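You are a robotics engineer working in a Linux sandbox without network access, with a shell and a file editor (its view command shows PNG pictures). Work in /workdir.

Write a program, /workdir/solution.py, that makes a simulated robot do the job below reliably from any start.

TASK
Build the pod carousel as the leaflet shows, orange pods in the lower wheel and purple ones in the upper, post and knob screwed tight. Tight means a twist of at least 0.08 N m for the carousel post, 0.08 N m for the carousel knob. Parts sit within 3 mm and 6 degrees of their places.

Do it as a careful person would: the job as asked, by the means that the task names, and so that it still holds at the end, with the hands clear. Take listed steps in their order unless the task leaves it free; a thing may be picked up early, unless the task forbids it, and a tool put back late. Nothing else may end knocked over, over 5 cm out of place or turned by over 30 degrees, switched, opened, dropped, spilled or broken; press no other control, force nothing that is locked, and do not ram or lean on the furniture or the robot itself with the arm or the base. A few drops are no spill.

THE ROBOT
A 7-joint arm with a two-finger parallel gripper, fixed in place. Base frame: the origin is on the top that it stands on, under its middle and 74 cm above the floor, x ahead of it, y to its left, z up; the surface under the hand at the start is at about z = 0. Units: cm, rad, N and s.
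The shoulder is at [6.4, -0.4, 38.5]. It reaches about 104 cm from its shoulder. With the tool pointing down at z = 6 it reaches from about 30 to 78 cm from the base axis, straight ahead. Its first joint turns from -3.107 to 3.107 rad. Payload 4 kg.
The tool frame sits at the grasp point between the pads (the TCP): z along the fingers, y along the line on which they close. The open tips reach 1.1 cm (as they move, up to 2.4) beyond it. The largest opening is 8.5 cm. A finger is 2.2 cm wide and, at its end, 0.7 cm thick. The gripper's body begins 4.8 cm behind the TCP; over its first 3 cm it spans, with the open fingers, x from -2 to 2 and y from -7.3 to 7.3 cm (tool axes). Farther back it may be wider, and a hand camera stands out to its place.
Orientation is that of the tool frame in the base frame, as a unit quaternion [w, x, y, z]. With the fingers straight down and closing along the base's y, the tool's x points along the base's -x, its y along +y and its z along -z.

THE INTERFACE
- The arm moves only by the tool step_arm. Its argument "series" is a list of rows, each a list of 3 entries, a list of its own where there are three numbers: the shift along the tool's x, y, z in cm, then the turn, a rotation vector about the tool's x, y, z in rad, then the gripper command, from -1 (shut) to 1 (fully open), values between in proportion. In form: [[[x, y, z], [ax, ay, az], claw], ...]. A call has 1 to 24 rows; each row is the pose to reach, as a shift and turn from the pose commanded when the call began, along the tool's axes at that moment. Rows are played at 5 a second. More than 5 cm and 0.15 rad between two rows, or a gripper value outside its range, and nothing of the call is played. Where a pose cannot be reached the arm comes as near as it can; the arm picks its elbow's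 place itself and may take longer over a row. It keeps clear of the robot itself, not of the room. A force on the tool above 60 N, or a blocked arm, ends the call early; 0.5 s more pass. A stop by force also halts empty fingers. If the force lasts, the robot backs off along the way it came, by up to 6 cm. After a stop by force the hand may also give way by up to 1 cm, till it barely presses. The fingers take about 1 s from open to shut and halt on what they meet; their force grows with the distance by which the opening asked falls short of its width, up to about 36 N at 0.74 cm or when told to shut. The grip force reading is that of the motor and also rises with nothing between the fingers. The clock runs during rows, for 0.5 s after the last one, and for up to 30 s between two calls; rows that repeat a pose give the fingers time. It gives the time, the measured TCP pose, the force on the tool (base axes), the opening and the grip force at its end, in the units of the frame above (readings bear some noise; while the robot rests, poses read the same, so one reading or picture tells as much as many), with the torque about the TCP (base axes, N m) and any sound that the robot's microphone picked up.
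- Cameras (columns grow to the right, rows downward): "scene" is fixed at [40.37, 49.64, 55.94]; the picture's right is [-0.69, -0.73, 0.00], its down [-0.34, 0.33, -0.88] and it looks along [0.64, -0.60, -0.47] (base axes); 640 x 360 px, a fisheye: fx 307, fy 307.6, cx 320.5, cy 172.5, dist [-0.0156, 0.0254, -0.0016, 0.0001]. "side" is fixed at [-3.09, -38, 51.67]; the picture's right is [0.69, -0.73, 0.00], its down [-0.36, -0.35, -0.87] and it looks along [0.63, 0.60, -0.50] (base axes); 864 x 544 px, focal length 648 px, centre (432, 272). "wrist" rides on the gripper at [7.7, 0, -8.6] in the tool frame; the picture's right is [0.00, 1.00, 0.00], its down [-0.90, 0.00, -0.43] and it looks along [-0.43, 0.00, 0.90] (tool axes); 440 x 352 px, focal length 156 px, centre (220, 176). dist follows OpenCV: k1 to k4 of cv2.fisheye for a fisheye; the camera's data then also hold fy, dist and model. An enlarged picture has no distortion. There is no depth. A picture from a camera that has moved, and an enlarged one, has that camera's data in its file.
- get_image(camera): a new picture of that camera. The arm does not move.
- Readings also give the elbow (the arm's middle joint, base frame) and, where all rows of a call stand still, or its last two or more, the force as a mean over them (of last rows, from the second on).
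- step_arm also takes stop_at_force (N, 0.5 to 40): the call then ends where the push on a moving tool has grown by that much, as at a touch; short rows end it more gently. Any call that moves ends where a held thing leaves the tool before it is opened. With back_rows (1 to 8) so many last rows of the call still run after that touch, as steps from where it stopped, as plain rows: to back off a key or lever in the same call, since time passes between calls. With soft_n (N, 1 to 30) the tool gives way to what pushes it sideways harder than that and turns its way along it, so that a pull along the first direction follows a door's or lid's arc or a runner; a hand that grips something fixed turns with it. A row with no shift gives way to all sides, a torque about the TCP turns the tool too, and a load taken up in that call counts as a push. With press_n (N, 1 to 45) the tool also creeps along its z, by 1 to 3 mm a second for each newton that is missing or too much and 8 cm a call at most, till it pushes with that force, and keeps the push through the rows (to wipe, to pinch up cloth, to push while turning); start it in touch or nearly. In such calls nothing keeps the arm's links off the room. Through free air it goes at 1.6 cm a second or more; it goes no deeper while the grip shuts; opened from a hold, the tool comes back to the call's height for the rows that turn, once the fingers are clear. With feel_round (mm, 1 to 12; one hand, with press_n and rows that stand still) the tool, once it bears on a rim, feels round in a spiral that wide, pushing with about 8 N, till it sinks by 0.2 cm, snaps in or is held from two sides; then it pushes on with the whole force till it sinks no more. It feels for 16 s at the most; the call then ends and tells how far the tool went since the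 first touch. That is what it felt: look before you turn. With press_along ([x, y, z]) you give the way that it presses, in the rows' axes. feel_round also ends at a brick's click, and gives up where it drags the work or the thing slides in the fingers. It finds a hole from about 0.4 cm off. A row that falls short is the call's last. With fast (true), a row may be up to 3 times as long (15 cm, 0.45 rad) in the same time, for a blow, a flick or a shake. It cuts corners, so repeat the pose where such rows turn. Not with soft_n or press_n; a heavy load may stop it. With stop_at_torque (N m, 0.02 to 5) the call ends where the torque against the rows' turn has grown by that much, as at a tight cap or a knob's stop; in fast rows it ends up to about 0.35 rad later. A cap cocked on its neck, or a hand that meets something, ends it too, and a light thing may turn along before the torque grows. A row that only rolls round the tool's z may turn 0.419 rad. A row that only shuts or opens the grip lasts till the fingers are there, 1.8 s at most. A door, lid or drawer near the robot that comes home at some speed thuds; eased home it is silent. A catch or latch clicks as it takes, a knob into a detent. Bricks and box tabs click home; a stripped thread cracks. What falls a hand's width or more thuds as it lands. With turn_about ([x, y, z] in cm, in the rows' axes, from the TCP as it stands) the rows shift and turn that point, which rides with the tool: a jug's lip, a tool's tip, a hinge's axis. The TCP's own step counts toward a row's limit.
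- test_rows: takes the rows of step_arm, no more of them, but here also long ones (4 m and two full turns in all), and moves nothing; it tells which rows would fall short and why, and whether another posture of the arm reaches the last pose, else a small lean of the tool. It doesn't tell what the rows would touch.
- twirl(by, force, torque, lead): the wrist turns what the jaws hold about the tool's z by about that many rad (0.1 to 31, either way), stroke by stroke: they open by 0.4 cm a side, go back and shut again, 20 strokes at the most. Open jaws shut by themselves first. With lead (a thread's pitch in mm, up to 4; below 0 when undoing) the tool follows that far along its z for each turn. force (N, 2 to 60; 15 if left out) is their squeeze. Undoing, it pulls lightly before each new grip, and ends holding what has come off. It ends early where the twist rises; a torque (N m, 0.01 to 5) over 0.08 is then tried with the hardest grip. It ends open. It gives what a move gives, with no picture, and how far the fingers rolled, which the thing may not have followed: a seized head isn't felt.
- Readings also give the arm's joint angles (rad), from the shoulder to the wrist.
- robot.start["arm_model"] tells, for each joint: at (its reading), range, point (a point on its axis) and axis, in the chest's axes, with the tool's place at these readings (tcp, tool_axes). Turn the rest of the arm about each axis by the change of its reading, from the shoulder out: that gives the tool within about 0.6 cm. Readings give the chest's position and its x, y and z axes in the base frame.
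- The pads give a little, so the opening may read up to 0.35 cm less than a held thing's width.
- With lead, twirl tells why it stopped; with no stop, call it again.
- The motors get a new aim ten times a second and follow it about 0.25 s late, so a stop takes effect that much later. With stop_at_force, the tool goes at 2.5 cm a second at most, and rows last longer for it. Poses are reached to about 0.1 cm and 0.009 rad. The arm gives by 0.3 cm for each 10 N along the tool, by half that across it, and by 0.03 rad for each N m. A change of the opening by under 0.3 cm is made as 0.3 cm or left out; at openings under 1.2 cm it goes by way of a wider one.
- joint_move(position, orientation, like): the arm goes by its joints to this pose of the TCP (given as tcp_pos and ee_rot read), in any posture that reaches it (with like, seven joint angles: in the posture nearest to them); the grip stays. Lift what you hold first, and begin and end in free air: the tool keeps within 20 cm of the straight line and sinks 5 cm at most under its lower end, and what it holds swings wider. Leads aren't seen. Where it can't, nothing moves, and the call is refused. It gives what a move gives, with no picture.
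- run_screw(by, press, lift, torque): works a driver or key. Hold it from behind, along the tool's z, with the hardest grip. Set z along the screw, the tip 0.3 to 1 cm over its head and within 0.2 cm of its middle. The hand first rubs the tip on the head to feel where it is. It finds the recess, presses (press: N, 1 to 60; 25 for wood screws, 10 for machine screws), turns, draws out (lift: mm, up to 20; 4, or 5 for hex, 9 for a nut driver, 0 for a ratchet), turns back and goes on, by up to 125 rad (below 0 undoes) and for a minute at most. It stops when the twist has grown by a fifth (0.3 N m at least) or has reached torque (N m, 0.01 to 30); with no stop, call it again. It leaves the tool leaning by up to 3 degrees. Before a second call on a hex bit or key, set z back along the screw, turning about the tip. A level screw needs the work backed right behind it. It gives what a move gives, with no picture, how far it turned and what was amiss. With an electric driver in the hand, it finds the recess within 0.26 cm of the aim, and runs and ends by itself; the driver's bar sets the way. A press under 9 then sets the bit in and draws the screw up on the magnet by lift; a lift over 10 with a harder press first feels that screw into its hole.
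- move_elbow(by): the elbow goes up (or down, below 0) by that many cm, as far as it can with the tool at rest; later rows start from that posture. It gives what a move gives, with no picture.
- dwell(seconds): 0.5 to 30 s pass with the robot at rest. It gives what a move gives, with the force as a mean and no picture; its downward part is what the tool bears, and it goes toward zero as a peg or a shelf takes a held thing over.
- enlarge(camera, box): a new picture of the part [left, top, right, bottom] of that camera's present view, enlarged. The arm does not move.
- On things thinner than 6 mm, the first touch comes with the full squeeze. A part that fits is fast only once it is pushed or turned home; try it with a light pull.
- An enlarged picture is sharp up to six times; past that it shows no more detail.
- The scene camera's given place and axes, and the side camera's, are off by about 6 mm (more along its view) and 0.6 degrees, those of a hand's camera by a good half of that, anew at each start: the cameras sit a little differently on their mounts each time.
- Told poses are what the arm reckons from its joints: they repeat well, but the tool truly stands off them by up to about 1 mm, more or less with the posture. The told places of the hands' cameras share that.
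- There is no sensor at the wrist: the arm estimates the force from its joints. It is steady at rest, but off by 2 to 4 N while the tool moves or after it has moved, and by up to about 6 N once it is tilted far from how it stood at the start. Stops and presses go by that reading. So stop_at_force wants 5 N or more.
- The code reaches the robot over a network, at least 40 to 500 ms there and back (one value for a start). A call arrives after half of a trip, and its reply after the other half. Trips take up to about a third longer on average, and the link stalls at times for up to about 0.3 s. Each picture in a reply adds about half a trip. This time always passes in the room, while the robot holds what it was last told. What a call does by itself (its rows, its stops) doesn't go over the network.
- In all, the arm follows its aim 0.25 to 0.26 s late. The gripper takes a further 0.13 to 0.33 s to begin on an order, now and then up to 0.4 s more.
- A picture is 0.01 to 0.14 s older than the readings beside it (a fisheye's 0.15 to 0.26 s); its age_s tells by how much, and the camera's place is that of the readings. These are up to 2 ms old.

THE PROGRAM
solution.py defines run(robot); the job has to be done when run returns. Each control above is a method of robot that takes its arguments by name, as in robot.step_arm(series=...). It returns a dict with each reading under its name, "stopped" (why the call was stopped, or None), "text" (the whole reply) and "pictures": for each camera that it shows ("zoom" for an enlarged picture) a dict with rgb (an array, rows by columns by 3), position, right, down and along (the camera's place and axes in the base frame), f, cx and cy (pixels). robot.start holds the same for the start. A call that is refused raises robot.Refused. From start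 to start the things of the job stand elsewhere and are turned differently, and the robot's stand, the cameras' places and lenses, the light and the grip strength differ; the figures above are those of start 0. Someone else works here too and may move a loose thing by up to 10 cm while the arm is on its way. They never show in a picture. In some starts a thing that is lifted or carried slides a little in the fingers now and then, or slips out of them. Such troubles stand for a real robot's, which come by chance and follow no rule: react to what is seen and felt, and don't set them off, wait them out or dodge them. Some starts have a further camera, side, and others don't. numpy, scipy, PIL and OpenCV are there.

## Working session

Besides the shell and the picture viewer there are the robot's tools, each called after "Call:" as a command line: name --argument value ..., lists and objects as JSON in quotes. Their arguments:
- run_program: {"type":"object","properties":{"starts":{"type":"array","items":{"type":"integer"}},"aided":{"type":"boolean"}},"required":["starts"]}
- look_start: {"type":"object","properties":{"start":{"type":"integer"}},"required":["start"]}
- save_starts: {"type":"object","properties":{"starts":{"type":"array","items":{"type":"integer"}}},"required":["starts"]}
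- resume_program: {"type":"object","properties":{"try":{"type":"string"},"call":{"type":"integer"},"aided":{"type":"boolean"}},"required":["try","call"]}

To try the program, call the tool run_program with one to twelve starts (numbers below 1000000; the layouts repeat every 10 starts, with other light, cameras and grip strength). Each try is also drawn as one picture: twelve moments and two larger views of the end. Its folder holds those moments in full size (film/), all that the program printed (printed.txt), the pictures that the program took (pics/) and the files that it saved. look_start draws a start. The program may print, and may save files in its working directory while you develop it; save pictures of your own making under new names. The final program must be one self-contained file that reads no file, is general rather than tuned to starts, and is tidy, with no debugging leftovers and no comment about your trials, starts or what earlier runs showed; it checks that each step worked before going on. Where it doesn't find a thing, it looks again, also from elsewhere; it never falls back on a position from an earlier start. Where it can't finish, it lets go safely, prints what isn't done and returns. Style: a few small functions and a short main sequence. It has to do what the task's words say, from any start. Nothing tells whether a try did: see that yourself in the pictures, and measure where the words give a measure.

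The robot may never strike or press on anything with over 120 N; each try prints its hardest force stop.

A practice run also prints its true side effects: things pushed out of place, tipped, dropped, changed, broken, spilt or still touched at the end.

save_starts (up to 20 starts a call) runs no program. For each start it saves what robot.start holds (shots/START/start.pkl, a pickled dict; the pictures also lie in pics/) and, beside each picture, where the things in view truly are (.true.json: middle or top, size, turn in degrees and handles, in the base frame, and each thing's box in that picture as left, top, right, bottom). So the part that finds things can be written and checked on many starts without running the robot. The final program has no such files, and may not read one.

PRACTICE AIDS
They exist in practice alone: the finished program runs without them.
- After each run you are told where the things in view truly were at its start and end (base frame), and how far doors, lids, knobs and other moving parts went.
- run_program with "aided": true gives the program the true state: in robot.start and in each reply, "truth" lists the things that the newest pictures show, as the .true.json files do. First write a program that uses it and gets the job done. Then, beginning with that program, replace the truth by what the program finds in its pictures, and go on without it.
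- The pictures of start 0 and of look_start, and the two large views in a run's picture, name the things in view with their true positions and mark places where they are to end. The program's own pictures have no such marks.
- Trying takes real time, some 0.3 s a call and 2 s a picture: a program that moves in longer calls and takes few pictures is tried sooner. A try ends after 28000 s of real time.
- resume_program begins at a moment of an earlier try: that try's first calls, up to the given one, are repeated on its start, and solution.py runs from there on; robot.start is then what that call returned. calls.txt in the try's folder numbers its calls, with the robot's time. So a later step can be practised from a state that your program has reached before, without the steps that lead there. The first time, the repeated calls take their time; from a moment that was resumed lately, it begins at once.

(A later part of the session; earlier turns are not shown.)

```bash
cd /workdir && cat src/c_find.py src/z_dev.py build.py lib.py st.py
```

```text
# ---------------------------------------------------------------- finding things

def tints(view, wood):
    """For each colour of the parts, how far each pixel leans toward it: about 0 on the table, 1 on such a part."""
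    smooth = cv2.GaussianBlur(view.image, (0, 0), 0.7)
    red, yellow = smooth[..., 1] - wood[0], smooth[..., 2] - wood[1]
    grey, warm = -red / 0.26 - yellow / 0.48, red / 0.4 + yellow
    return {'grey': grey, 'black': grey, 'orange': warm, 'brass': warm,
            'green': np.minimum(-red / 0.4, (yellow - red) / 0.28), 'purple': np.minimum(red - yellow, -yellow) / 0.55}


def has_colour(view, thing, wood, tint):
    """Whether the thing's place in the view has its colour, and the surroundings have not."""
    scale = view.focal / norm(thing.middle - view.eye)
    mask = view.paint(thing.pieces)
    around = widen(mask, scale) & ~widen(mask, 0.3 * scale)
    light, red, yellow = np.median(view.image[mask], 0) - [np.median(view.image[around, 0]), *wood]
    inner, outer = (np.percentile(tint[thing.shape.colour][area], share) for area, share in ((mask, 80), (around, 70)))
    shade = {'orange': red > 0.42 * yellow, 'brass': red < 0.42 * yellow, 'black': light < -0.45, 'grey': light > -0.75}
    return outer < 0.55 and inner - outer > 0.45 and shade.get(thing.shape.colour, True)


def blobs(mask, least):
    count, labels, stats, _ = cv2.connectedComponentsWithStats(mask.astype(np.uint8))
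    return [labels == k for k in range(1, count) if stats[k, cv2.CC_STAT_AREA] >= least]


def long_axis(blob):
    """The blob's centre and the direction in which it is longest."""
    pixels = np.argwhere(blob)[:, ::-1]
    return pixels.mean(0), np.linalg.eigh(np.cov(pixels.T))[1][:, 1]


def splits(blob, masks, least):
    """The blob and then, in case it is made of things that touch, its halves and what the masks leave of it by then."""
    yield blob
    centre, main = long_axis(blob)
    side = (np.indices(blob.shape[::-1]).T - centre) @ main > 0
    yield from blobs(blob & side, least) + blobs(blob & ~side, least)
    if np.any([mask[blob] for mask in masks]):
        yield from blobs(blob & ~np.any(masks, 0), least)


def guesses(view, blob, shape, tilt):
    """The two likeliest ways in which the part, at this tilt, could lie so as to make the blob."""
    centre, main = long_axis(blob)
    yaw = heading(view.on_level(centre + main, 1) - view.on_level(centre, 1))
    turns = range(0, 90, 10) if shape is WHEEL else range(0, 360, 180 if shape is POST else 30) if tilt % 180 else [0]
    shares = (0.3, 0.4, 0.5, 0.6) if shape is POST else (0.6,) if len(turns) > 1 else (0.4, 0.6, 0.8, 1)
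    found = []
    for extra, share in product(turns, shares):
        thing = resting(shape, tilt, yaw + extra * DEG, (0, 0))
        anchor = thing.point((1 - share if tilt == 180 else share) * shape.height)
        thing.pose = shift(view.on_level(centre, anchor[2]) - anchor) @ thing.pose
        scale = view.focal / norm(thing.middle - view.eye)
        mask = view.paint(thing.pieces)
        if scale < (1.8 if shape is FOOT else 4) or not (0.15 if shape.colour == 'grey' else 0.3) < blob.sum() / (mask.sum() + 1) < 1.6:
            break
        if widen(mask, 0.6 * scale)[blob].mean() > 0.85:
            points, normals, share_seen = visible_edges(view, [thing])
            if share_seen > 0.85:
                found.append((view.edge(view.project(points)[None], normals, 2.0).mean(), extra, thing))
    found.sort(key=lambda guess: -guess[0])
    return [thing for _, _, thing in found[:1] + [guess for guess in found if guess[1] != found[0][1]][:1]]


def settle(view, thing, slack, others=()):
    """Fits a thing that lies on the table: along it, across it and in its turn. Returns how well it matches."""
    long = 2.5 if thing.lying and thing.shape is POST else 1
    spin = slack / (0.5 * thing.shape.height) if thing.lying else slack / 4 if thing.shape is WHEEL else 0
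    thing.match = fit(view, [thing], [slack * long, slack, 0, 0, 0, spin], others, turn(Z, heading(thing.pose[:3, 2])))
    thing.blur = norm(thing.middle - view.eye) / view.focal
    return thing.match


def explain(view, blob, wanted, wood, tint):
    """The one of the wanted parts that makes the blob best, if any does."""
    fits = [thing for shape, tilt in wanted for thing in guesses(view, blob, shape, tilt)
            if settle(view, thing, 0.3) > 0.25 and settle(view, thing, 0.1) > shape.least
            and view.paint(thing.pieces, 3)[blob].mean() > 0.8 and has_colour(view, thing, wood, tint)]
    return max(fits, key=lambda thing: thing.match, default=None)


def detect(view, wood, hidden, known, shapes, upset=()):
    """Parts of these shapes in the view, apart from known ones and hidden pixels. Upset shapes may lie in any way."""
    tint = tints(view, wood)
    plain = (tint['green'] < 0.5) & (tint['purple'] < 0.5)
    dark = view.image[..., 0] < np.median(view.image[..., 0]) - 0.5
    seeds = [(tint['green'] > 0.5, ['green']), (tint['purple'] > 0.5, ['purple']), (tint['brass'] > 0.6, ['orange', 'brass']),
             (plain & dark & (tint['grey'] > 0.5), ['black']), (plain & (tint['grey'] > 0.7), ['black', 'grey']),
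             (plain & (tint['grey'] > 0.35), ['grey'])]
    scale = view.focal / view.eye[2]
    masks, least, found = [view.paint(thing.pieces, 0.4 * scale) for thing in known], max(15, 1.2 * scale ** 2), []
    for seed, colours in seeds:
        wanted = [(shape, tilt) for shape in shapes if shape.colour in colours
                  for tilt in shape.rests[:None if shape in upset else 1]]
        seed = cv2.morphologyEx((seed & ~hidden).astype(np.uint8), cv2.MORPH_CLOSE, np.ones((3, 3)))
        for whole in blobs(seed if blobs(seed, 30000) else binary_fill_holes(seed), least):
            around = widen(whole, 1.2 * scale) & ~widen(whole, 0.4 * scale) & ~hidden
            if (tint['grey'][around] < 0.55).sum() <= 0.45 * around.sum():
                continue
            for blob in splits(whole, masks, least) if any(shape in upset for shape, _ in wanted) else [whole]:
                if all(mask[blob].mean() < 0.85 for mask in masks) and (thing := explain(view, blob, wanted, wood, tint)):
                    found.append(thing)
                    masks.append(view.paint(thing.pieces, 0.4 * scale))
    return found

# ---- development harness (never part of the final program)
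import pickle, zlib, base64, time, traceback, io, json
np.set_printoptions(precision=2, suppress=True, linewidth=200)
NAMES={'carousel foot':FOOT,'carousel post':POST,'brass bearing':BEARING,'pod wheel':WHEEL,'spacer sleeve':SLEEVE,'carousel knob':KNOB,'hazelnut coffee pod':ORANGE,'espresso coffee pod':PURPLE}
class D: known=[]; n=CALL0; t=0; pic=0; truth=[]; f=None; views=[]; depth=0; arm=None; step=0; inject=0; held=None; count=-1
def log(*a):
    if D.f is None: D.f=open('trace.txt','w')
    print('%d %.0f'%(D.n,D.t),' '*D.depth,*a,file=D.f); D.f.flush()
def moved(T):
    for t in T:
        c=[k for k in D.known if k['name']==t['name']]
        k=min(c,key=lambda k:norm(np.subtract(k['centre'],t['centre']))) if c else None
        d=norm(np.subtract(k['centre'],t['centre'])) if k else 99
        if t['name'] not in NAMES and 'leaflet' not in t['name']: continue
        if d>0.45 and t['centre'][2]<2.3 or d>.25 and 'foot' in t['name']:
            log('TRUTH',t['name'],t['centre'],'tilt',t.get('tilt'),'nearest known',k and k['centre']); D.known.insert(0,t)
            if k and len(c)==1 and 'pod' not in t['name']: D.known.remove(k)
class Proxy:
    def __init__(s,r): s._r=r; s.start=r.start; s.Refused=r.Refused
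    def __getattr__(s,name):
        def call(**k):
            a=D.arm
            if D.inject and a and name in('joint_move','step_arm'):
                if a.held is not D.held: D.held=a.held; D.count=D.rng.integers(2,5) if a.held and D.rng.random()<D.inject else -1
                D.count-=1
                if D.count==0 and a.held and norm((a.load[0].middle-a.room.stack[0].middle)[:2])>13 and a.load[0].middle[2]<14:
                    log('INJECT drop',show(a.load[0]))
                    for c in((a.opening+1.2)/4.25-1,a.claw): s._r.step_arm(series=[[[0,0,0],[0,0,0],float(c)]]*2); D.n+=1
            try: r=getattr(s._r,name)(**k)
            except s._r.Refused as e:
                D.n+=1; log('REFUSED',name,np.array(k.get('position',0)),np.array(k.get('like',0)),D.arm.q,str(e)[:20]); raise
            D.n+=1; D.t=r.get('time',D.t)
            if r.get('truth'): D.truth=r['truth']; moved(D.truth)
            if name in('get_image','enlarge'): D.pic+=1
            else:
                extra=' '.join(f'{a}={b}' for a,b in k.items() if a not in('series','position','orientation','like'))
                first=r['text'].split('\n')[0]
                note=(r['stopped'] or '')+(' | '+r['text'].split('time:')[0].replace('\n',' ')[:260] if not first.startswith('time') else '')
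                if name=='twirl': note+=' rolled %s '%r.get('fingers rolled')+' '.join(l for l in r['text'].split('\n') if l.startswith(('torque','strokes','sound')))
                elif 'sound' in r['text'] or 'left the' in r['text']: note+=' ## '+' '.join(l for l in r['text'].split('\n') if 'sound' in l or 'left the' in l)
                log('.',name[:5],extra,'p',np.array(r['tcp_pos']),'F',np.array(r['contact_force']).round(1),'o',r['opening'],'g',r['finger_force'],note)
            if TEST and name=='twirl' and k['by']>0 and 'rose to the torque' in r['text']:
                log('TEST before',[(t['name'][9:],t['yaw']) for t in D.truth if 'carousel' in t['name']]); call(by=-0.7,force=40,torque=0.08,lead=-k['lead'])
                log('TEST after',[(t['name'][9:],t['yaw']) for t in D.truth if 'carousel' in t['name']])
            return r
        return call
def desc(T): return 'yaw%d lean%d'%(np.degrees(heading(np.cross(Z,T[:3,1]))),np.degrees(np.arctan2(T[2,0],-T[2,2])).round())
def err(thing):
    c=[t for t in D.truth if NAMES.get(t['name']) is thing.shape]
    if not c: return ''
    t=min(c,key=lambda t:norm(thing.middle-t['centre']))
    return 'err%s tilt %.0f/%s'%(thing.middle-t['centre'],np.degrees(np.arccos(thing.pose[2,2].clip(-1,1))),t.get('tilt'))+(' yaw %.0f/%s'%(np.degrees(heading(thing.pose[:3,0]))%90,round(t['yaw']%90)) if thing.shape is WHEEL else '')
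def show(v):
    if isinstance(v,Thing): return '<%s %s m%.2f>'%(v.shape.name,v.middle,v.match)
    if isinstance(v,Shape): return v.name
    if isinstance(v,Plan): return show(v.tool)+' o%.1f'%v.opening+('' if close(v.entry,v.tool) else ' from %s'%v.entry[:3,3])
    if isinstance(v,np.ndarray) and v.shape==(4,4): return '%s %s'%(v[:3,3],desc(v))
    if isinstance(v,(tuple,list)): return '('+', '.join(map(show,v[:8]))+')'
    if isinstance(v,(float,np.floating)): return '%.2f'%v
    if isinstance(v,(np.ndarray,int,bool,str,np.bool_)) or v is None: return str(v)[:60]
    return ''
def traced(name,after=None):
    if name not in globals(): return
    f=globals()[name]
    def g(*a,**k):
        log(name,*filter(None,map(show,a))); D.depth+=1
        try: r=f(*a,**k)
        except Exception as e: D.depth-=1; log('!!',name,type(e).__name__,e); raise
        D.depth-=1
        if r is not None or after: log('=',name,show(r),after(r,*a) if after else '')
        return r
    globals()[name]=g
_pic=Arm.picture
def picture(self,*a,**k):
    v=_pic(self,*a,**k); v.number=D.pic
    D.views.append(dict(n=D.n,pic=D.pic,tool=v.tool,opening=v.opening,told=v.told,camera=v.camera,truth=D.truth,fits=[],step=D.step,
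        load=[(t.shape.name,t.pose) for t in self.load],stack=[(t.shape.name,t.pose) for t in self.room.stack],loose=[(t.shape.name,t.pose) for t in self.room.loose],wood=self.room.wood)); v.record=D.views[-1]
    return v
Arm.picture=picture
_fit=fit
def fit(view,things,*a,**k):
    before=[(t.shape.name,t.pose) for t in things]
    m=_fit(view,things,*a,**k)
    if hasattr(view,'record'): view.record['fits'].append((m,[(t.shape.name,t.pose) for t in things],before))
    D.match=m
    return m
for _n in 'bring find_foot examine take set_aside screw mount release search plan_grasp plan_pull pull_out approach lower inspect insert in_the_way stand_clear look_after look_round trace_carousel'.split(): traced(_n)
traced('calibrate',lambda r,arm,foot:'mount %s %s datum %.2f foot %s'%(arm.mount[:3,3],np.degrees(rotvec(arm.mount)),arm.datum[2,3],err(foot)))
traced('survey',lambda r,arm:'; '.join(map(show,arm.room.loose))+' leaflet %s'%[p[:2,3] for p in arm.room.leaflets])
traced('confirm',lambda r,*a:'pic%d m%.2f '%(D.pic,D.match)+(err(r) if r else ''))
traced('check_hold',lambda r,arm,*a:'pic%d m%.2f hold %s axis %s '%(D.pic,D.match,arm.held.middle,arm.held.pose[:3,2])+err(arm.load[0]))
for _n in('carousel_in_place','locate_carousel'): traced(_n,lambda r,arm,*a:'pic%d m%.2f %s '%(D.pic,D.match,arm.room.stack[0].pose[:2,3])+' '.join(err(t) for t in arm.room.stack if t.shape in(FOOT,WHEEL)))
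_shows=shows
def shows(view,part,*a):
    r=_shows(view,part,*a); log('shows',part.shape.name,'%.2f'%D.match,err(part)); return r
class Pick(pickle.Pickler):
    def persistent_id(s,o): return o.name if isinstance(o,Shape) else None
    def reducer_override(s,o):
        return NotImplemented
def dump(arm):
    pack=lambda v:('T',v.shape.name,v.pose,{k:w for k,w in v.__dict__.items() if k not in('shape','pose')}) if isinstance(v,Thing) else ('S',v.name) if isinstance(v,Shape) else ('L',type(v).__name__,[pack(w) for w in v]) if isinstance(v,(list,set)) else ('V',v.astype(np.float32) if isinstance(v,np.ndarray) and v.size>999 and v.dtype==float else v)
    return zlib.compress(pickle.dumps([{k:pack(v) for k,v in o.__dict__.items() if k not in('robot','room')} for o in(arm,arm.room)]))
def undump(b,arm):
    BY={s.name:s for s in SHAPES}
    un=lambda v:Thing(BY[v[1]],v[2],**v[3]) if v[0]=='T' else BY[v[1]] if v[0]=='S' else {'list':list,'set':set}[v[1]](map(un,v[2])) if v[0]=='L' else v[1]
    for o,d in zip((arm,arm.room),pickle.loads(zlib.decompress(b))): o.__dict__.update({k:un(v) for k,v in d.items()})
class Halt(BaseException): pass
_advance,_build=advance,build
def build(arm):
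    D.arm=arm
    if STATE: undump(base64.b64decode(STATE),arm)
    _build(arm)
def advance(arm,shape,*a):
    if D.step!=len(arm.room.stack) and not arm.held:
        D.step=len(arm.room.stack); open('state_%d_call%d.bin'%(D.step,D.n),'wb').write(dump(arm))
    if D.step>UNTIL: raise Halt
    log('======== advance',D.step,shape.name,'cpu %.0f'%time.process_time())
    return _advance(arm,shape,*a)
_print=print
def print(*a,**k):
    if not k: log('PRINT',*a)
    _print(*a,**k)
_run=run
def run(robot):
    D.known=list(robot.start.get('truth',[])); P=Proxy(robot)
    crc=0 if STATE else zlib.crc32(robot.start['pictures']['wrist']['rgb'].tobytes()); D.rng=np.random.default_rng(crc)
    D.inject=INJECT if crc%100<SHARE else 0; log('inject',D.inject)
    try: _run(P)
    except Halt: pass
    except Exception: print(traceback.format_exc()[-1500:])
    print('calls',D.n,'pics',D.pic,'time',D.t,'cpu %.0f'%time.process_time())
    pickle.dump(D.views,open('views.pkl','wb'))
"""build.py [final] | [dev] [resume RUN STEP] [until N] [extra FILE]"""
import sys,glob,base64,zlib
a=sys.argv[1:]
src=''.join(open(f).read() for f in sorted(glob.glob('/workdir/src/[a-y]_*.py')))
if 'final' not in a:
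    state='None'; until=int(a[a.index('until')+1]) if 'until' in a else 99
    if 'resume' in a:
        i=a.index('resume'); f=glob.glob(f'/workdir/runs/{a[i+1]}*/state_{a[i+2]}_call*.bin')[0]; print(f)
        state=repr(base64.b64encode(open(f,'rb').read()).decode()); state+='\nCALL0='+f.split('_call')[1][:-4]
    i=a.index('inject') if 'inject' in a else 0; src+='\nINJECT,SHARE=%s,%s\nTEST=%s'%(*(a[i+1:i+3] if i else (0,0)),'test' in a)
    src+=f'\n\nCALL0=0\nSTATE={state}\nUNTIL={until}\n'+open('/workdir/src/z_dev.py').read()
    if 'extra' in a: src+=open(a[a.index('extra')+1]).read()
open('/workdir/solution.py','w').write(src)
compile(src,'solution.py','exec')
exec(open('/workdir/v.py').read().split("\nif __name__")[0])
exec(open('/workdir/tmp/t25.py').read().split("\nif __name__")[0].split("\n",1)[1])
import re
def wire(im,v,B,k,col):
    for a in B:
        for b in B:
            if (abs(a-b)>1e-6).sum()==1:
                P=np.linspace(a,b,30); z=carry(inv(v.camera),P)[:,2]; u=((v.project(P[z>3])+.5)*k).astype(np.int32)
                if len(u)>1: cv2.polylines(im,[u],False,col,1,cv2.LINE_AA)
def tagged(runs,tag):
    for run in runs:
        for d in sorted(glob.glob(f'/workdir/runs/{run}*')):
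            if not os.path.exists(d+'/views.pkl'): continue
            R=load(d.split('/')[-1])
            for l in open(d+'/trace.txt'):
                m=re.search(r'= (%s) .*?pic(\d+)'%tag,l)
                if m and int(m[2]) in R: r=R[int(m[2])]; r['run']=d.split('/')[-1]; r['tag']=m[1]; yield r
def true_of(r,th):
    c=[t for t in r['truth'] if NAMES.get(t['name']) is th.shape]
    return min(c,key=lambda t:norm(th.middle-t['centre'])) if c else None
def at_view(run,pic,step=None):
    r=load(run)[pic]; arm=restore(f'/workdir/runs/{run}*/state_{step or r["step"]}_*')
    arm.room.loose=[Thing(BY[n],p,.5) for n,p in r['loose']]; arm.room.stack=[Thing(BY[n],p,.5) for n,p in r['stack']]
    arm.aim=arm.pose=r['tool']; arm.q=joints(arm.aim); arm.opening=r['opening']
    arm.held=Thing(BY[r['load'][0][0]],inv(r['tool'])@r['load'][0][1]) if r['load'] else None
    return arm
import sys,re,glob
for run in sys.argv[2:]:
  for d in sorted(glob.glob(f'/workdir/runs/{run}*')):
    print('##',d.split('/')[-1])
    for l in open(d+'/trace.txt'):
        if re.search(sys.argv[1],l):
            l=re.sub(r'<[^>]*>|None| +(?= )',' ',l.rstrip()); l=re.sub(r' +',' ',l).replace('[ ','[').replace(' ]',']')
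            print(l[:190])
```

```bash
cd /workdir && export OMP_NUM_THREADS=1; awk '$1>=225 && $1<=310' runs/020_start106/trace.txt | cut -c1-220 | head -220
```

```text
225 617   = check_hold None pic67 m0.42 hold [0.02 0.   2.52] axis [ 0.    0.01 -1.  ] err[ 0.05  0.04 -0.01] tilt 0/0
225 617   carousel_in_place
226 617   = carousel_in_place True pic68 m0.48 [50.04 16.42] err[0.04 0.02 0.  ] tilt 0/0 err[0.04 0.12 0.05] tilt 0/0 yaw 45/45
226 617   bring
226 617   = bring ([46.15 20.32  4.8 ] yaw-15 lean180, True) 
226 617   insert [46.15 20.32  4.8 ] yaw-15 lean180 [0. 0. 0.]
227 620    . step_  p [46.1  20.29 11.11] F [2.3 0.5 0.7] o 4.84 g 19.7 
227 620    lower [46.15 20.32  4.8 ] yaw-15 lean180 0.10 7
228 622     . step_ stop_at_force=7 p [46.16 20.34 10.1 ] F [ 0.6 -0.1  0. ] o 4.84 g 19.0 
229 623     . step_ stop_at_force=6 p [46.17 20.34  9.51] F [ 0.6 -0.7  0.7] o 4.84 g 19.8 
229 623    = lower 0.07 
229 623   = insert True 
229 623   release 5
230 625    . step_  p [46.17 20.34  9.51] F [ 0.5 -0.7  0.9] o 5.68 g 0.1 
231 626    . step_  p [46.12 20.32 14.51] F [ 1.1 -0.4  0.3] o 5.68 g 0.1 
231 626  inspect
231 626   locate_carousel ()
232 628    . joint  p [45.54 18.03 24.13] F [ 2.  -1.3 -0.3] o 5.68 g 0.0 
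233 628   = locate_carousel  pic69 m0.54 [50.07 16.39] err[ 0.07 -0.01  0.  ] tilt 0/0 err[0.07 0.09 0.05] tilt 0/0 yaw 45/45
233 628   shows orange pod 0.75 err[0.14 0.02 0.01] tilt 0/0
233 628   shows orange pod 0.71 err[ 0.08 -0.03  0.01] tilt 0/0
233 628   shows orange pod 0.59 err[0.12 0.05 0.01] tilt 0/0
233 628  ======== advance 7 orange pod cpu 58
233 628  in_the_way
233 628  approach orange pod None
233 628   search orange pod
233 628   = search <orange pod [89.15 34.46  2.1 ] m0.46> 
233 628   plan_pull <orange pod [89.15 34.46  2.1 ] m0.46>
233 628   = plan_pull [88.2  34.46  2.54] yaw0 lean65 o7.0 from [79.2  34.46  2.54] 
234 631   . joint  p [60.48 33.25 18.09] F [ 1.8 -1.3  0.7] o 5.68 g 0.1 
235 634   . joint  p [73.11 39.01 13.91] F [1.3 0.2 0.8] o 5.68 g 0.1 
236 636   . joint  p [79.19 34.44  9.43] F [1.1 0.9 1.4] o 5.68 g 0.0 
237 638   . step_  p [79.19 34.43  9.42] F [1.1 0.9 1.4] o 6.96 g 0.1 
237 638   confirm <orange pod [89.15 34.46  2.1 ] m0.46>
239 638   = confirm <orange pod [88.86 34.2   2.1 ] m0.54> pic71 m0.54 err[ 0.06 -0.    0.  ] tilt 82/82
239 638   plan_grasp <orange pod [88.86 34.2   2.1 ] m0.54> 6
239 638   = plan_grasp [89.31 34.69  2.98] yaw47 lean50 o6.4 
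240 640   . step_  p [79.24 34.43 11.9 ] F [0.1 1.5 0.9] o 6.96 g 0.1 
241 643   . joint  p [86.32 36.02  8.3 ] F [ 0.1 -0.3  0.8] o 6.96 g 0.2 
242 646   . joint  p [89.37 34.66 11.9 ] F [0.6 1.  0.6] o 6.96 g 0.1 
243 648   . step_  p [89.31 34.69  9.83] F [0.4 0.1 1.3] o 6.96 g 0.0 
244 649   . step_  p [89.32 34.7   9.85] F [0.2 0.3 1.3] o 6.47 g 0.0 
244 649   confirm <orange pod [88.86 34.2   2.1 ] m0.54>
246 649   = confirm <orange pod [88.89 34.27  2.1 ] m0.47> pic73 m0.47 err[0.09 0.07 0.  ] tilt 82/82
246 649   plan_grasp <orange pod [88.89 34.27  2.1 ] m0.47> 6
246 649   = plan_grasp [89.37 34.75  2.98] yaw45 lean50 o6.4 
246 649  = approach (<orange pod [88.89 34.27  2.1 ] m0.47>, [89.37 34.75  2.98] yaw45 lean50 o6.4) 
246 649  take <orange pod [88.89 34.27  2.1 ] m0.47> [89.37 34.75  2.98] yaw45 lean50 o6.4
247 653   . step_ stop_at_force=7 p [89.42 34.77  7.  ] F [0.  0.2 1.1] o 6.47 g 0.0 
248 656   . step_ stop_at_force=7 p [89.36 34.77  2.89] F [0.4 0.2 1.5] o 6.44 g 0.1 
249 658   . step_  p [89.36 34.72  2.9 ] F [1.  0.4 0.8] o 4.88 g 19.7 
250 658   . step_  p [89.33 34.74  5.39] F [2.1 1.  0.8] o 4.88 g 19.9 
250 658  set_aside
250 658   bring
251 661    . step_  p [89.37 34.73  7.86] F [0.  0.6 1.6] o 4.88 g 19.7 
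252 663    . joint  p [71.3  35.88  7.89] F [ 1.6  0.2 -0.3] o 4.88 g 19.1 
253 666    . joint  p [53.19 37.01  7.91] F [1.9 0.6 0.6] o 4.88 g 20.3 
254 667    . step_  p [53.17 37.04  5.42] F [ 1.5 -0.1 -0.5] o 4.88 g 19.7 
254 667   = bring ([54.73 34.69  1.79] yaw124 lean98, False) 
254 667   check_hold
255 667   = check_hold None pic74 m0.55 hold [-1.09  0.    0.08] axis [ 0.75 -0.01  0.67] err[-0.07  0.1   0.02] tilt 82/82
255 667   bring
255 667   = bring ([54.73 34.69  1.79] yaw124 lean98, True) 
255 667   lower [54.73 34.69  1.79] yaw124 lean98 -1.00 7
256 670    . step_ stop_at_force=7 p [53.14 37.04  3.65] F [ 0.8 -0.4  0.8] o 4.88 g 20.4 
257 673    TRUTH hazelnut coffee pod [53.6, 36.5, 2.1] tilt 82 nearest known [48.6, 45.6, 2.2]
257 673    . step_ stop_at_force=6 p [53.17 37.05  2.89] F [ 2.  -1.8  0.8] o 4.88 g 19.6 stopped in row 9: the force on the tool changed by as much as was asked; the commanded pose now lies on the row's line, as far alo
257 673   = lower -0.02 
257 673   release 7.00
258 674    . step_  p [53.18 37.06  2.88] F [ 2.2 -1.5  0.3] o 5.6 g 0.1 
259 676    . step_  p [53.17 37.06  9.94] F [ 1.5 -1.2  1. ] o 5.6 g 0.0 
259 676  ======== advance 7 orange pod cpu 62
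259 676  in_the_way
259 676  approach orange pod None
259 676   search orange pod
259 676   = search <orange pod [53.5 36.5  2.1] m0.50> 
259 676   plan_grasp <orange pod [53.5 36.5  2.1] m0.50> 6
259 676   = plan_grasp [52.67 37.72  3.35] yaw124 lean0 o6.4 
260 677   . step_  p [53.16 36.94 11.82] F [ 1.7  0.  -0.6] o 5.6 g 0.0 
261 679   . joint  p [50.4  36.16  9.37] F [ 0.7 -0.2  1.2] o 5.6 g 0.1 
262 681   . joint  p [52.69 37.76 11.95] F [ 0.7 -0.9  0.2] o 5.6 g 0.1 
263 682   . step_  p [52.67 37.76 10.34] F [ 1.4 -0.2  0.8] o 5.6 g 0.0 
264 684   . step_  p [52.64 37.75 10.31] F [ 1.1 -0.5  0.6] o 6.4 g 0.1 
264 684   confirm <orange pod [53.5 36.5  2.1] m0.50>
266 684   = confirm <orange pod [53.76 36.55  2.1 ] m0.48> pic76 m0.48 err[0.06 0.05 0.  ] tilt 82/82
266 684   plan_grasp <orange pod [53.76 36.55  2.1 ] m0.48> 6
266 684   = plan_grasp [52.91 37.76  3.35] yaw125 lean0 o6.4 
266 684  = approach (<orange pod [53.76 36.55  2.1 ] m0.48>, [52.91 37.76  3.35] yaw125 lean0 o6.4) 
266 684  take <orange pod [53.76 36.55  2.1 ] m0.48> [52.91 37.76  3.35] yaw125 lean0 o6.4
267 688   . step_ stop_at_force=7 p [52.94 37.75  7.28] F [ 0.3 -0.4  0.9] o 6.4 g 0.0 
268 690   . step_ stop_at_force=7 p [52.95 37.78  3.24] F [ 2.2 -0.9 -0.2] o 6.4 g 0.0 
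269 696   . step_  p [52.96 37.77  3.27] F [ 2.4 -0.8  0.3] o 4.88 g 4.6 
270 697   . step_  p [52.96 37.77  3.28] F [ 2.1 -0.9  0.2] o 4.88 g 19.8 
271 698   . step_  p [52.91 37.7   5.77] F [2.1 0.  0. ] o 4.88 g 19.9 
271 698  mount
271 698   bring
272 702    . step_  p [52.91 37.76 27.86] F [ 0.7 -1.2  0.1] o 4.88 g 19.3 
273 704    . joint  p [70.29 17.78 19.14] F [ 0.8 -0.2  1. ] o 4.88 g 19.8 
274 707    . joint  p [71.88  5.76 13.29] F [1.7 0.5 0.6] o 4.88 g 19.8 
275 710    . joint  p [60.31  6.62 12.7 ] F [0.2 0.9 0.5] o 4.88 g 19.4 
276 713    . joint  p [45.64 11.59 27.84] F [1.8 0.  0. ] o 4.88 g 19.5 
277 716    TRUTH carousel foot [50.2, 16.6, 1.4] tilt 0 nearest known [49.9, 16.4, 1.4]
277 716    . step_  p [45.68 11.56 11.38] F [0.9 0.1 1. ] o 4.88 g 18.9 
277 716   = bring ([46.16 12.51  4.8 ] yaw59 lean-180, False) 
277 716   check_hold
278 716   = check_hold None pic77 m0.44 hold [-1.31  0.04  2.54] axis [ 0.96 -0.   -0.28] err[-0.71 -1.25 -1.79] tilt 8/88
278 716   carousel_in_place
279 716   = carousel_in_place False pic78 m0.47 [50.07 16.39] err[-0.13 -0.21  0.  ] tilt 0/0 err[-0.13 -0.21  0.05] tilt 0/0 yaw 45/45
279 716   locate_carousel ()
280 719    . step_  p [45.68 11.64 25.97] F [0.6 1.9 0.1] o 4.88 g 18.9 
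281 722    . joint  p [55.76  1.42 13.91] F [ 0.6 -0.6  1.1] o 4.88 g 19.7 
282 726    . joint  p [56.21 -4.97 17.46] F [ 0.9 -1.1  0.5] o 4.88 g 19.5 
283 729    . joint  p [44.43  6.57 25.99] F [ 1.4 -1.7  0.8] o 4.88 g 18.6 
284 730    . step_  p [44.37  6.57 23.99] F [ 2.  -0.9  0.3] o 4.88 g 19.4 
285 730   = locate_carousel  pic79 m0.56 [50.29 16.64] err[0.09 0.04 0.  ] tilt 0/0 err[0.09 0.04 0.05] tilt 0/0 yaw 45/45
285 730   bring
286 733    . joint  p [54.81 -4.72 16.91] F [ 0.9 -0.7  0.9] o 4.88 g 19.3 
287 736    . joint  p [54.75  0.25 14.09] F [ 1.   0.3 -0.5] o 4.88 g 19.2 
288 739    . joint  p [45.27 10.97 23.96] F [1.4 1.3 0.9] o 4.88 g 19.4 
289 741    . step_  p [45.31 10.98 11.75] F [-0.2  1.4  2.2] o 4.88 g 19.3 
289 741   = bring ([46.4  12.75  4.8 ] yaw59 lean-180, False) 
289 741   check_hold
290 741   = check_hold None pic80 m0.43 hold [-1.31  0.04  2.54] axis [ 0.96 -0.   -0.28] err[-0.81 -1.45 -1.64] tilt 0/80
290 741   carousel_in_place
291 741   = carousel_in_place True pic81 m0.45 [50.29 16.64] err[0.09 0.04 0.  ] tilt 0/0 err[0.09 0.04 0.05] tilt 0/0 yaw 45/45
291 741   bring
291 741   = bring ([46.4  12.75  4.8 ] yaw59 lean-180, True) 
291 741   insert [46.4  12.75  4.8 ] yaw59 lean-180 [0. 0. 0.]
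292 744    . step_  p [45.32 10.95 10.64] F [1.5 1.6 1.7] o 4.88 g 18.9 
292 744    lower [46.4  12.75  4.8 ] yaw59 lean-180 0.10 7
293 745     . step_ stop_at_force=7 p [45.3  11.    9.68] F [2.  1.  1.8] o 4.88 g 19.0 
294 747     . step_ stop_at_force=6 p [45.3  11.    9.05] F [1.  1.5 1.4] o 4.88 g 19.5 
294 747    = lower 0.16 
294 747   = insert True 
294 747   release 5
295 748    . step_  p [45.29 11.01  9.06] F [1.  1.5 1.6] o 5.64 g 0.1 
296 750    . step_  p [45.3  11.02 14.06] F [0.9 0.8 0.3] o 5.64 g 0.0 
296 750  inspect
296 750   locate_carousel ()
297 752    . step_  p [45.33 11.01 21.9 ] F [0.9 1.4 0.7] o 5.64 g 0.0 
298 754    . joint  p [55.66  2.01 11.34] F [ 1.3 -0.8  1.4] o 5.64 g 0.2 
299 757    . joint  p [57.7  -0.28 15.48] F [0.9 0.1 1.2] o 5.64 g 0.1 
300 760    . joint  p [46.63 13.61 24.13] F [ 1.5 -1.1  1.6] o 5.64 g 0.1 
301 760   = locate_carousel  pic82 m0.43 [50.33 16.68] err[0.13 0.08 0.  ] tilt 0/0 err[0.13 0.08 0.05] tilt 0/0 yaw 45/45
301 760   shows orange pod 0.70 err[0.08 0.18 0.01] tilt 0/0
301 760   shows orange pod 0.59 err[0.12 0.02 0.01] tilt 0/0
301 760   shows orange pod 0.50 err[0.09 0.05 0.01] tilt 0/0
301 760   shows orange pod 0.25 err[-0.48 -0.69 -0.69] tilt 0/104
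301 760   locate_carousel ([52.53 18.52 32.8 ])
302 766    . joint  p [55.17 14.91 27.59] F [0.4 0.  1.1] o 5.64 g 0.0 
303 766   = locate_carousel  pic83 m0.46 [50.28 16.67] err[0.08 0.07 0.  ] tilt 0/0 err[0.08 0.07 0.05] tilt 0/0 yaw 45/45
303 766   shows orange pod 0.22 err[-0.53 -0.71 -0.69] tilt 0/104
303 766   locate_carousel ([52.53 18.52 32.8 ], [45.22 18.54 32.28])
304 769    . joint  p [50.91  7.62 21.51] F [2.2 0.1 0.4] o 5.64 g 0.0 
305 772    . joint  p [51.97  7.26 20.88] F [ 0.7 -0.1  0.2] o 5.64 g 0.0 
306 772   = locate_carousel  pic84 m0.51 [50.24 16.65] err[0.04 0.05 0.  ] tilt 0/0 err[0.04 0.05 0.05] tilt 0/0 yaw 45/45
306 772   shows orange pod 0.27 err[-0.56 -0.72 -0.69] tilt 0/104
306 772  !! inspect Retry a part is missing from the carousel
306 772  PRINT Trying again: a part is missing from the carousel
306 772  ======== advance 7 orange pod cpu 68
306 772  look_after <orange pod [46.34 12.78  7.01] m0.00>
306 772   look_round [46.34 12.78  0.  ]
307 775    . joint  p [53.05  1.25 22.77] F [ 1.4 -1.2 -0.1] o 5.64 g 0.1 
309 775   locate_carousel ()
310 779    . joint  p [52.62 12.6  24.07] F [ 0.9 -0.8  0.9] o 5.64 g 0.0 
```

```bash
cd /workdir && export OMP_NUM_THREADS=1; cat v.py; python v.py 020_start106 3 520 76 77 78 80 82 84
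```

```text
"""v.py RUN cols w pic pic...  -> tmp/a.png, pictures with the last/best fit drawn"""
exec(open('/workdir/dv.py').read())
BY={s.name:s for s in SHAPES}
import json
def load(run):
    d=glob.glob(f'/workdir/runs/{run}*')[0]; R=pickle.load(open(d+'/views.pkl','rb'))
    F=sorted([f for f in glob.glob(d+'/pics/*.png') if not os.path.basename(f).startswith('000')],key=lambda f:int(os.path.basename(f).split('_')[0]))
    F=[f for f in F if 'wrist' in f or 'zoom' in f]
    for r,f in zip(R,F[len(F)-len(R):]): r['file']=f
    return {r['pic']:r for r in R}
def view_of(r):
    P=json.load(open(r['file'][:-4]+'.json')); P['rgb']=cv2.imread(r['file'])[:,:,::-1].copy()
    v=View(P,r['tool'],r['opening']); v.told=r['told']; v.camera=r['camera']; v.rgb=P['rgb']; v.truth=r['truth']; return v
def things(L): return [Thing(BY[n],p) for n,p in L]
if __name__=='__main__':
    R=load(sys.argv[1]); ims=[]
    for a in sys.argv[4:]:
        r=R[int(a.rstrip('nb'))]; v=view_of(r); T=[]; m=0
        if r['fits'] and not a.endswith('n'):
            m,L,_=max(r['fits'],key=lambda f:f[0]) if a.endswith('b') else r['fits'][-1]; T=things(L)
        im=overlay(v,T,k=2); cv2.putText(im,f'{a} m{m:.2f}',(5,40),0,1.4,(0,255,255),3); ims.append(im)
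    mont(ims,'/workdir/tmp/a.png',int(sys.argv[2]),int(sys.argv[3]))
```

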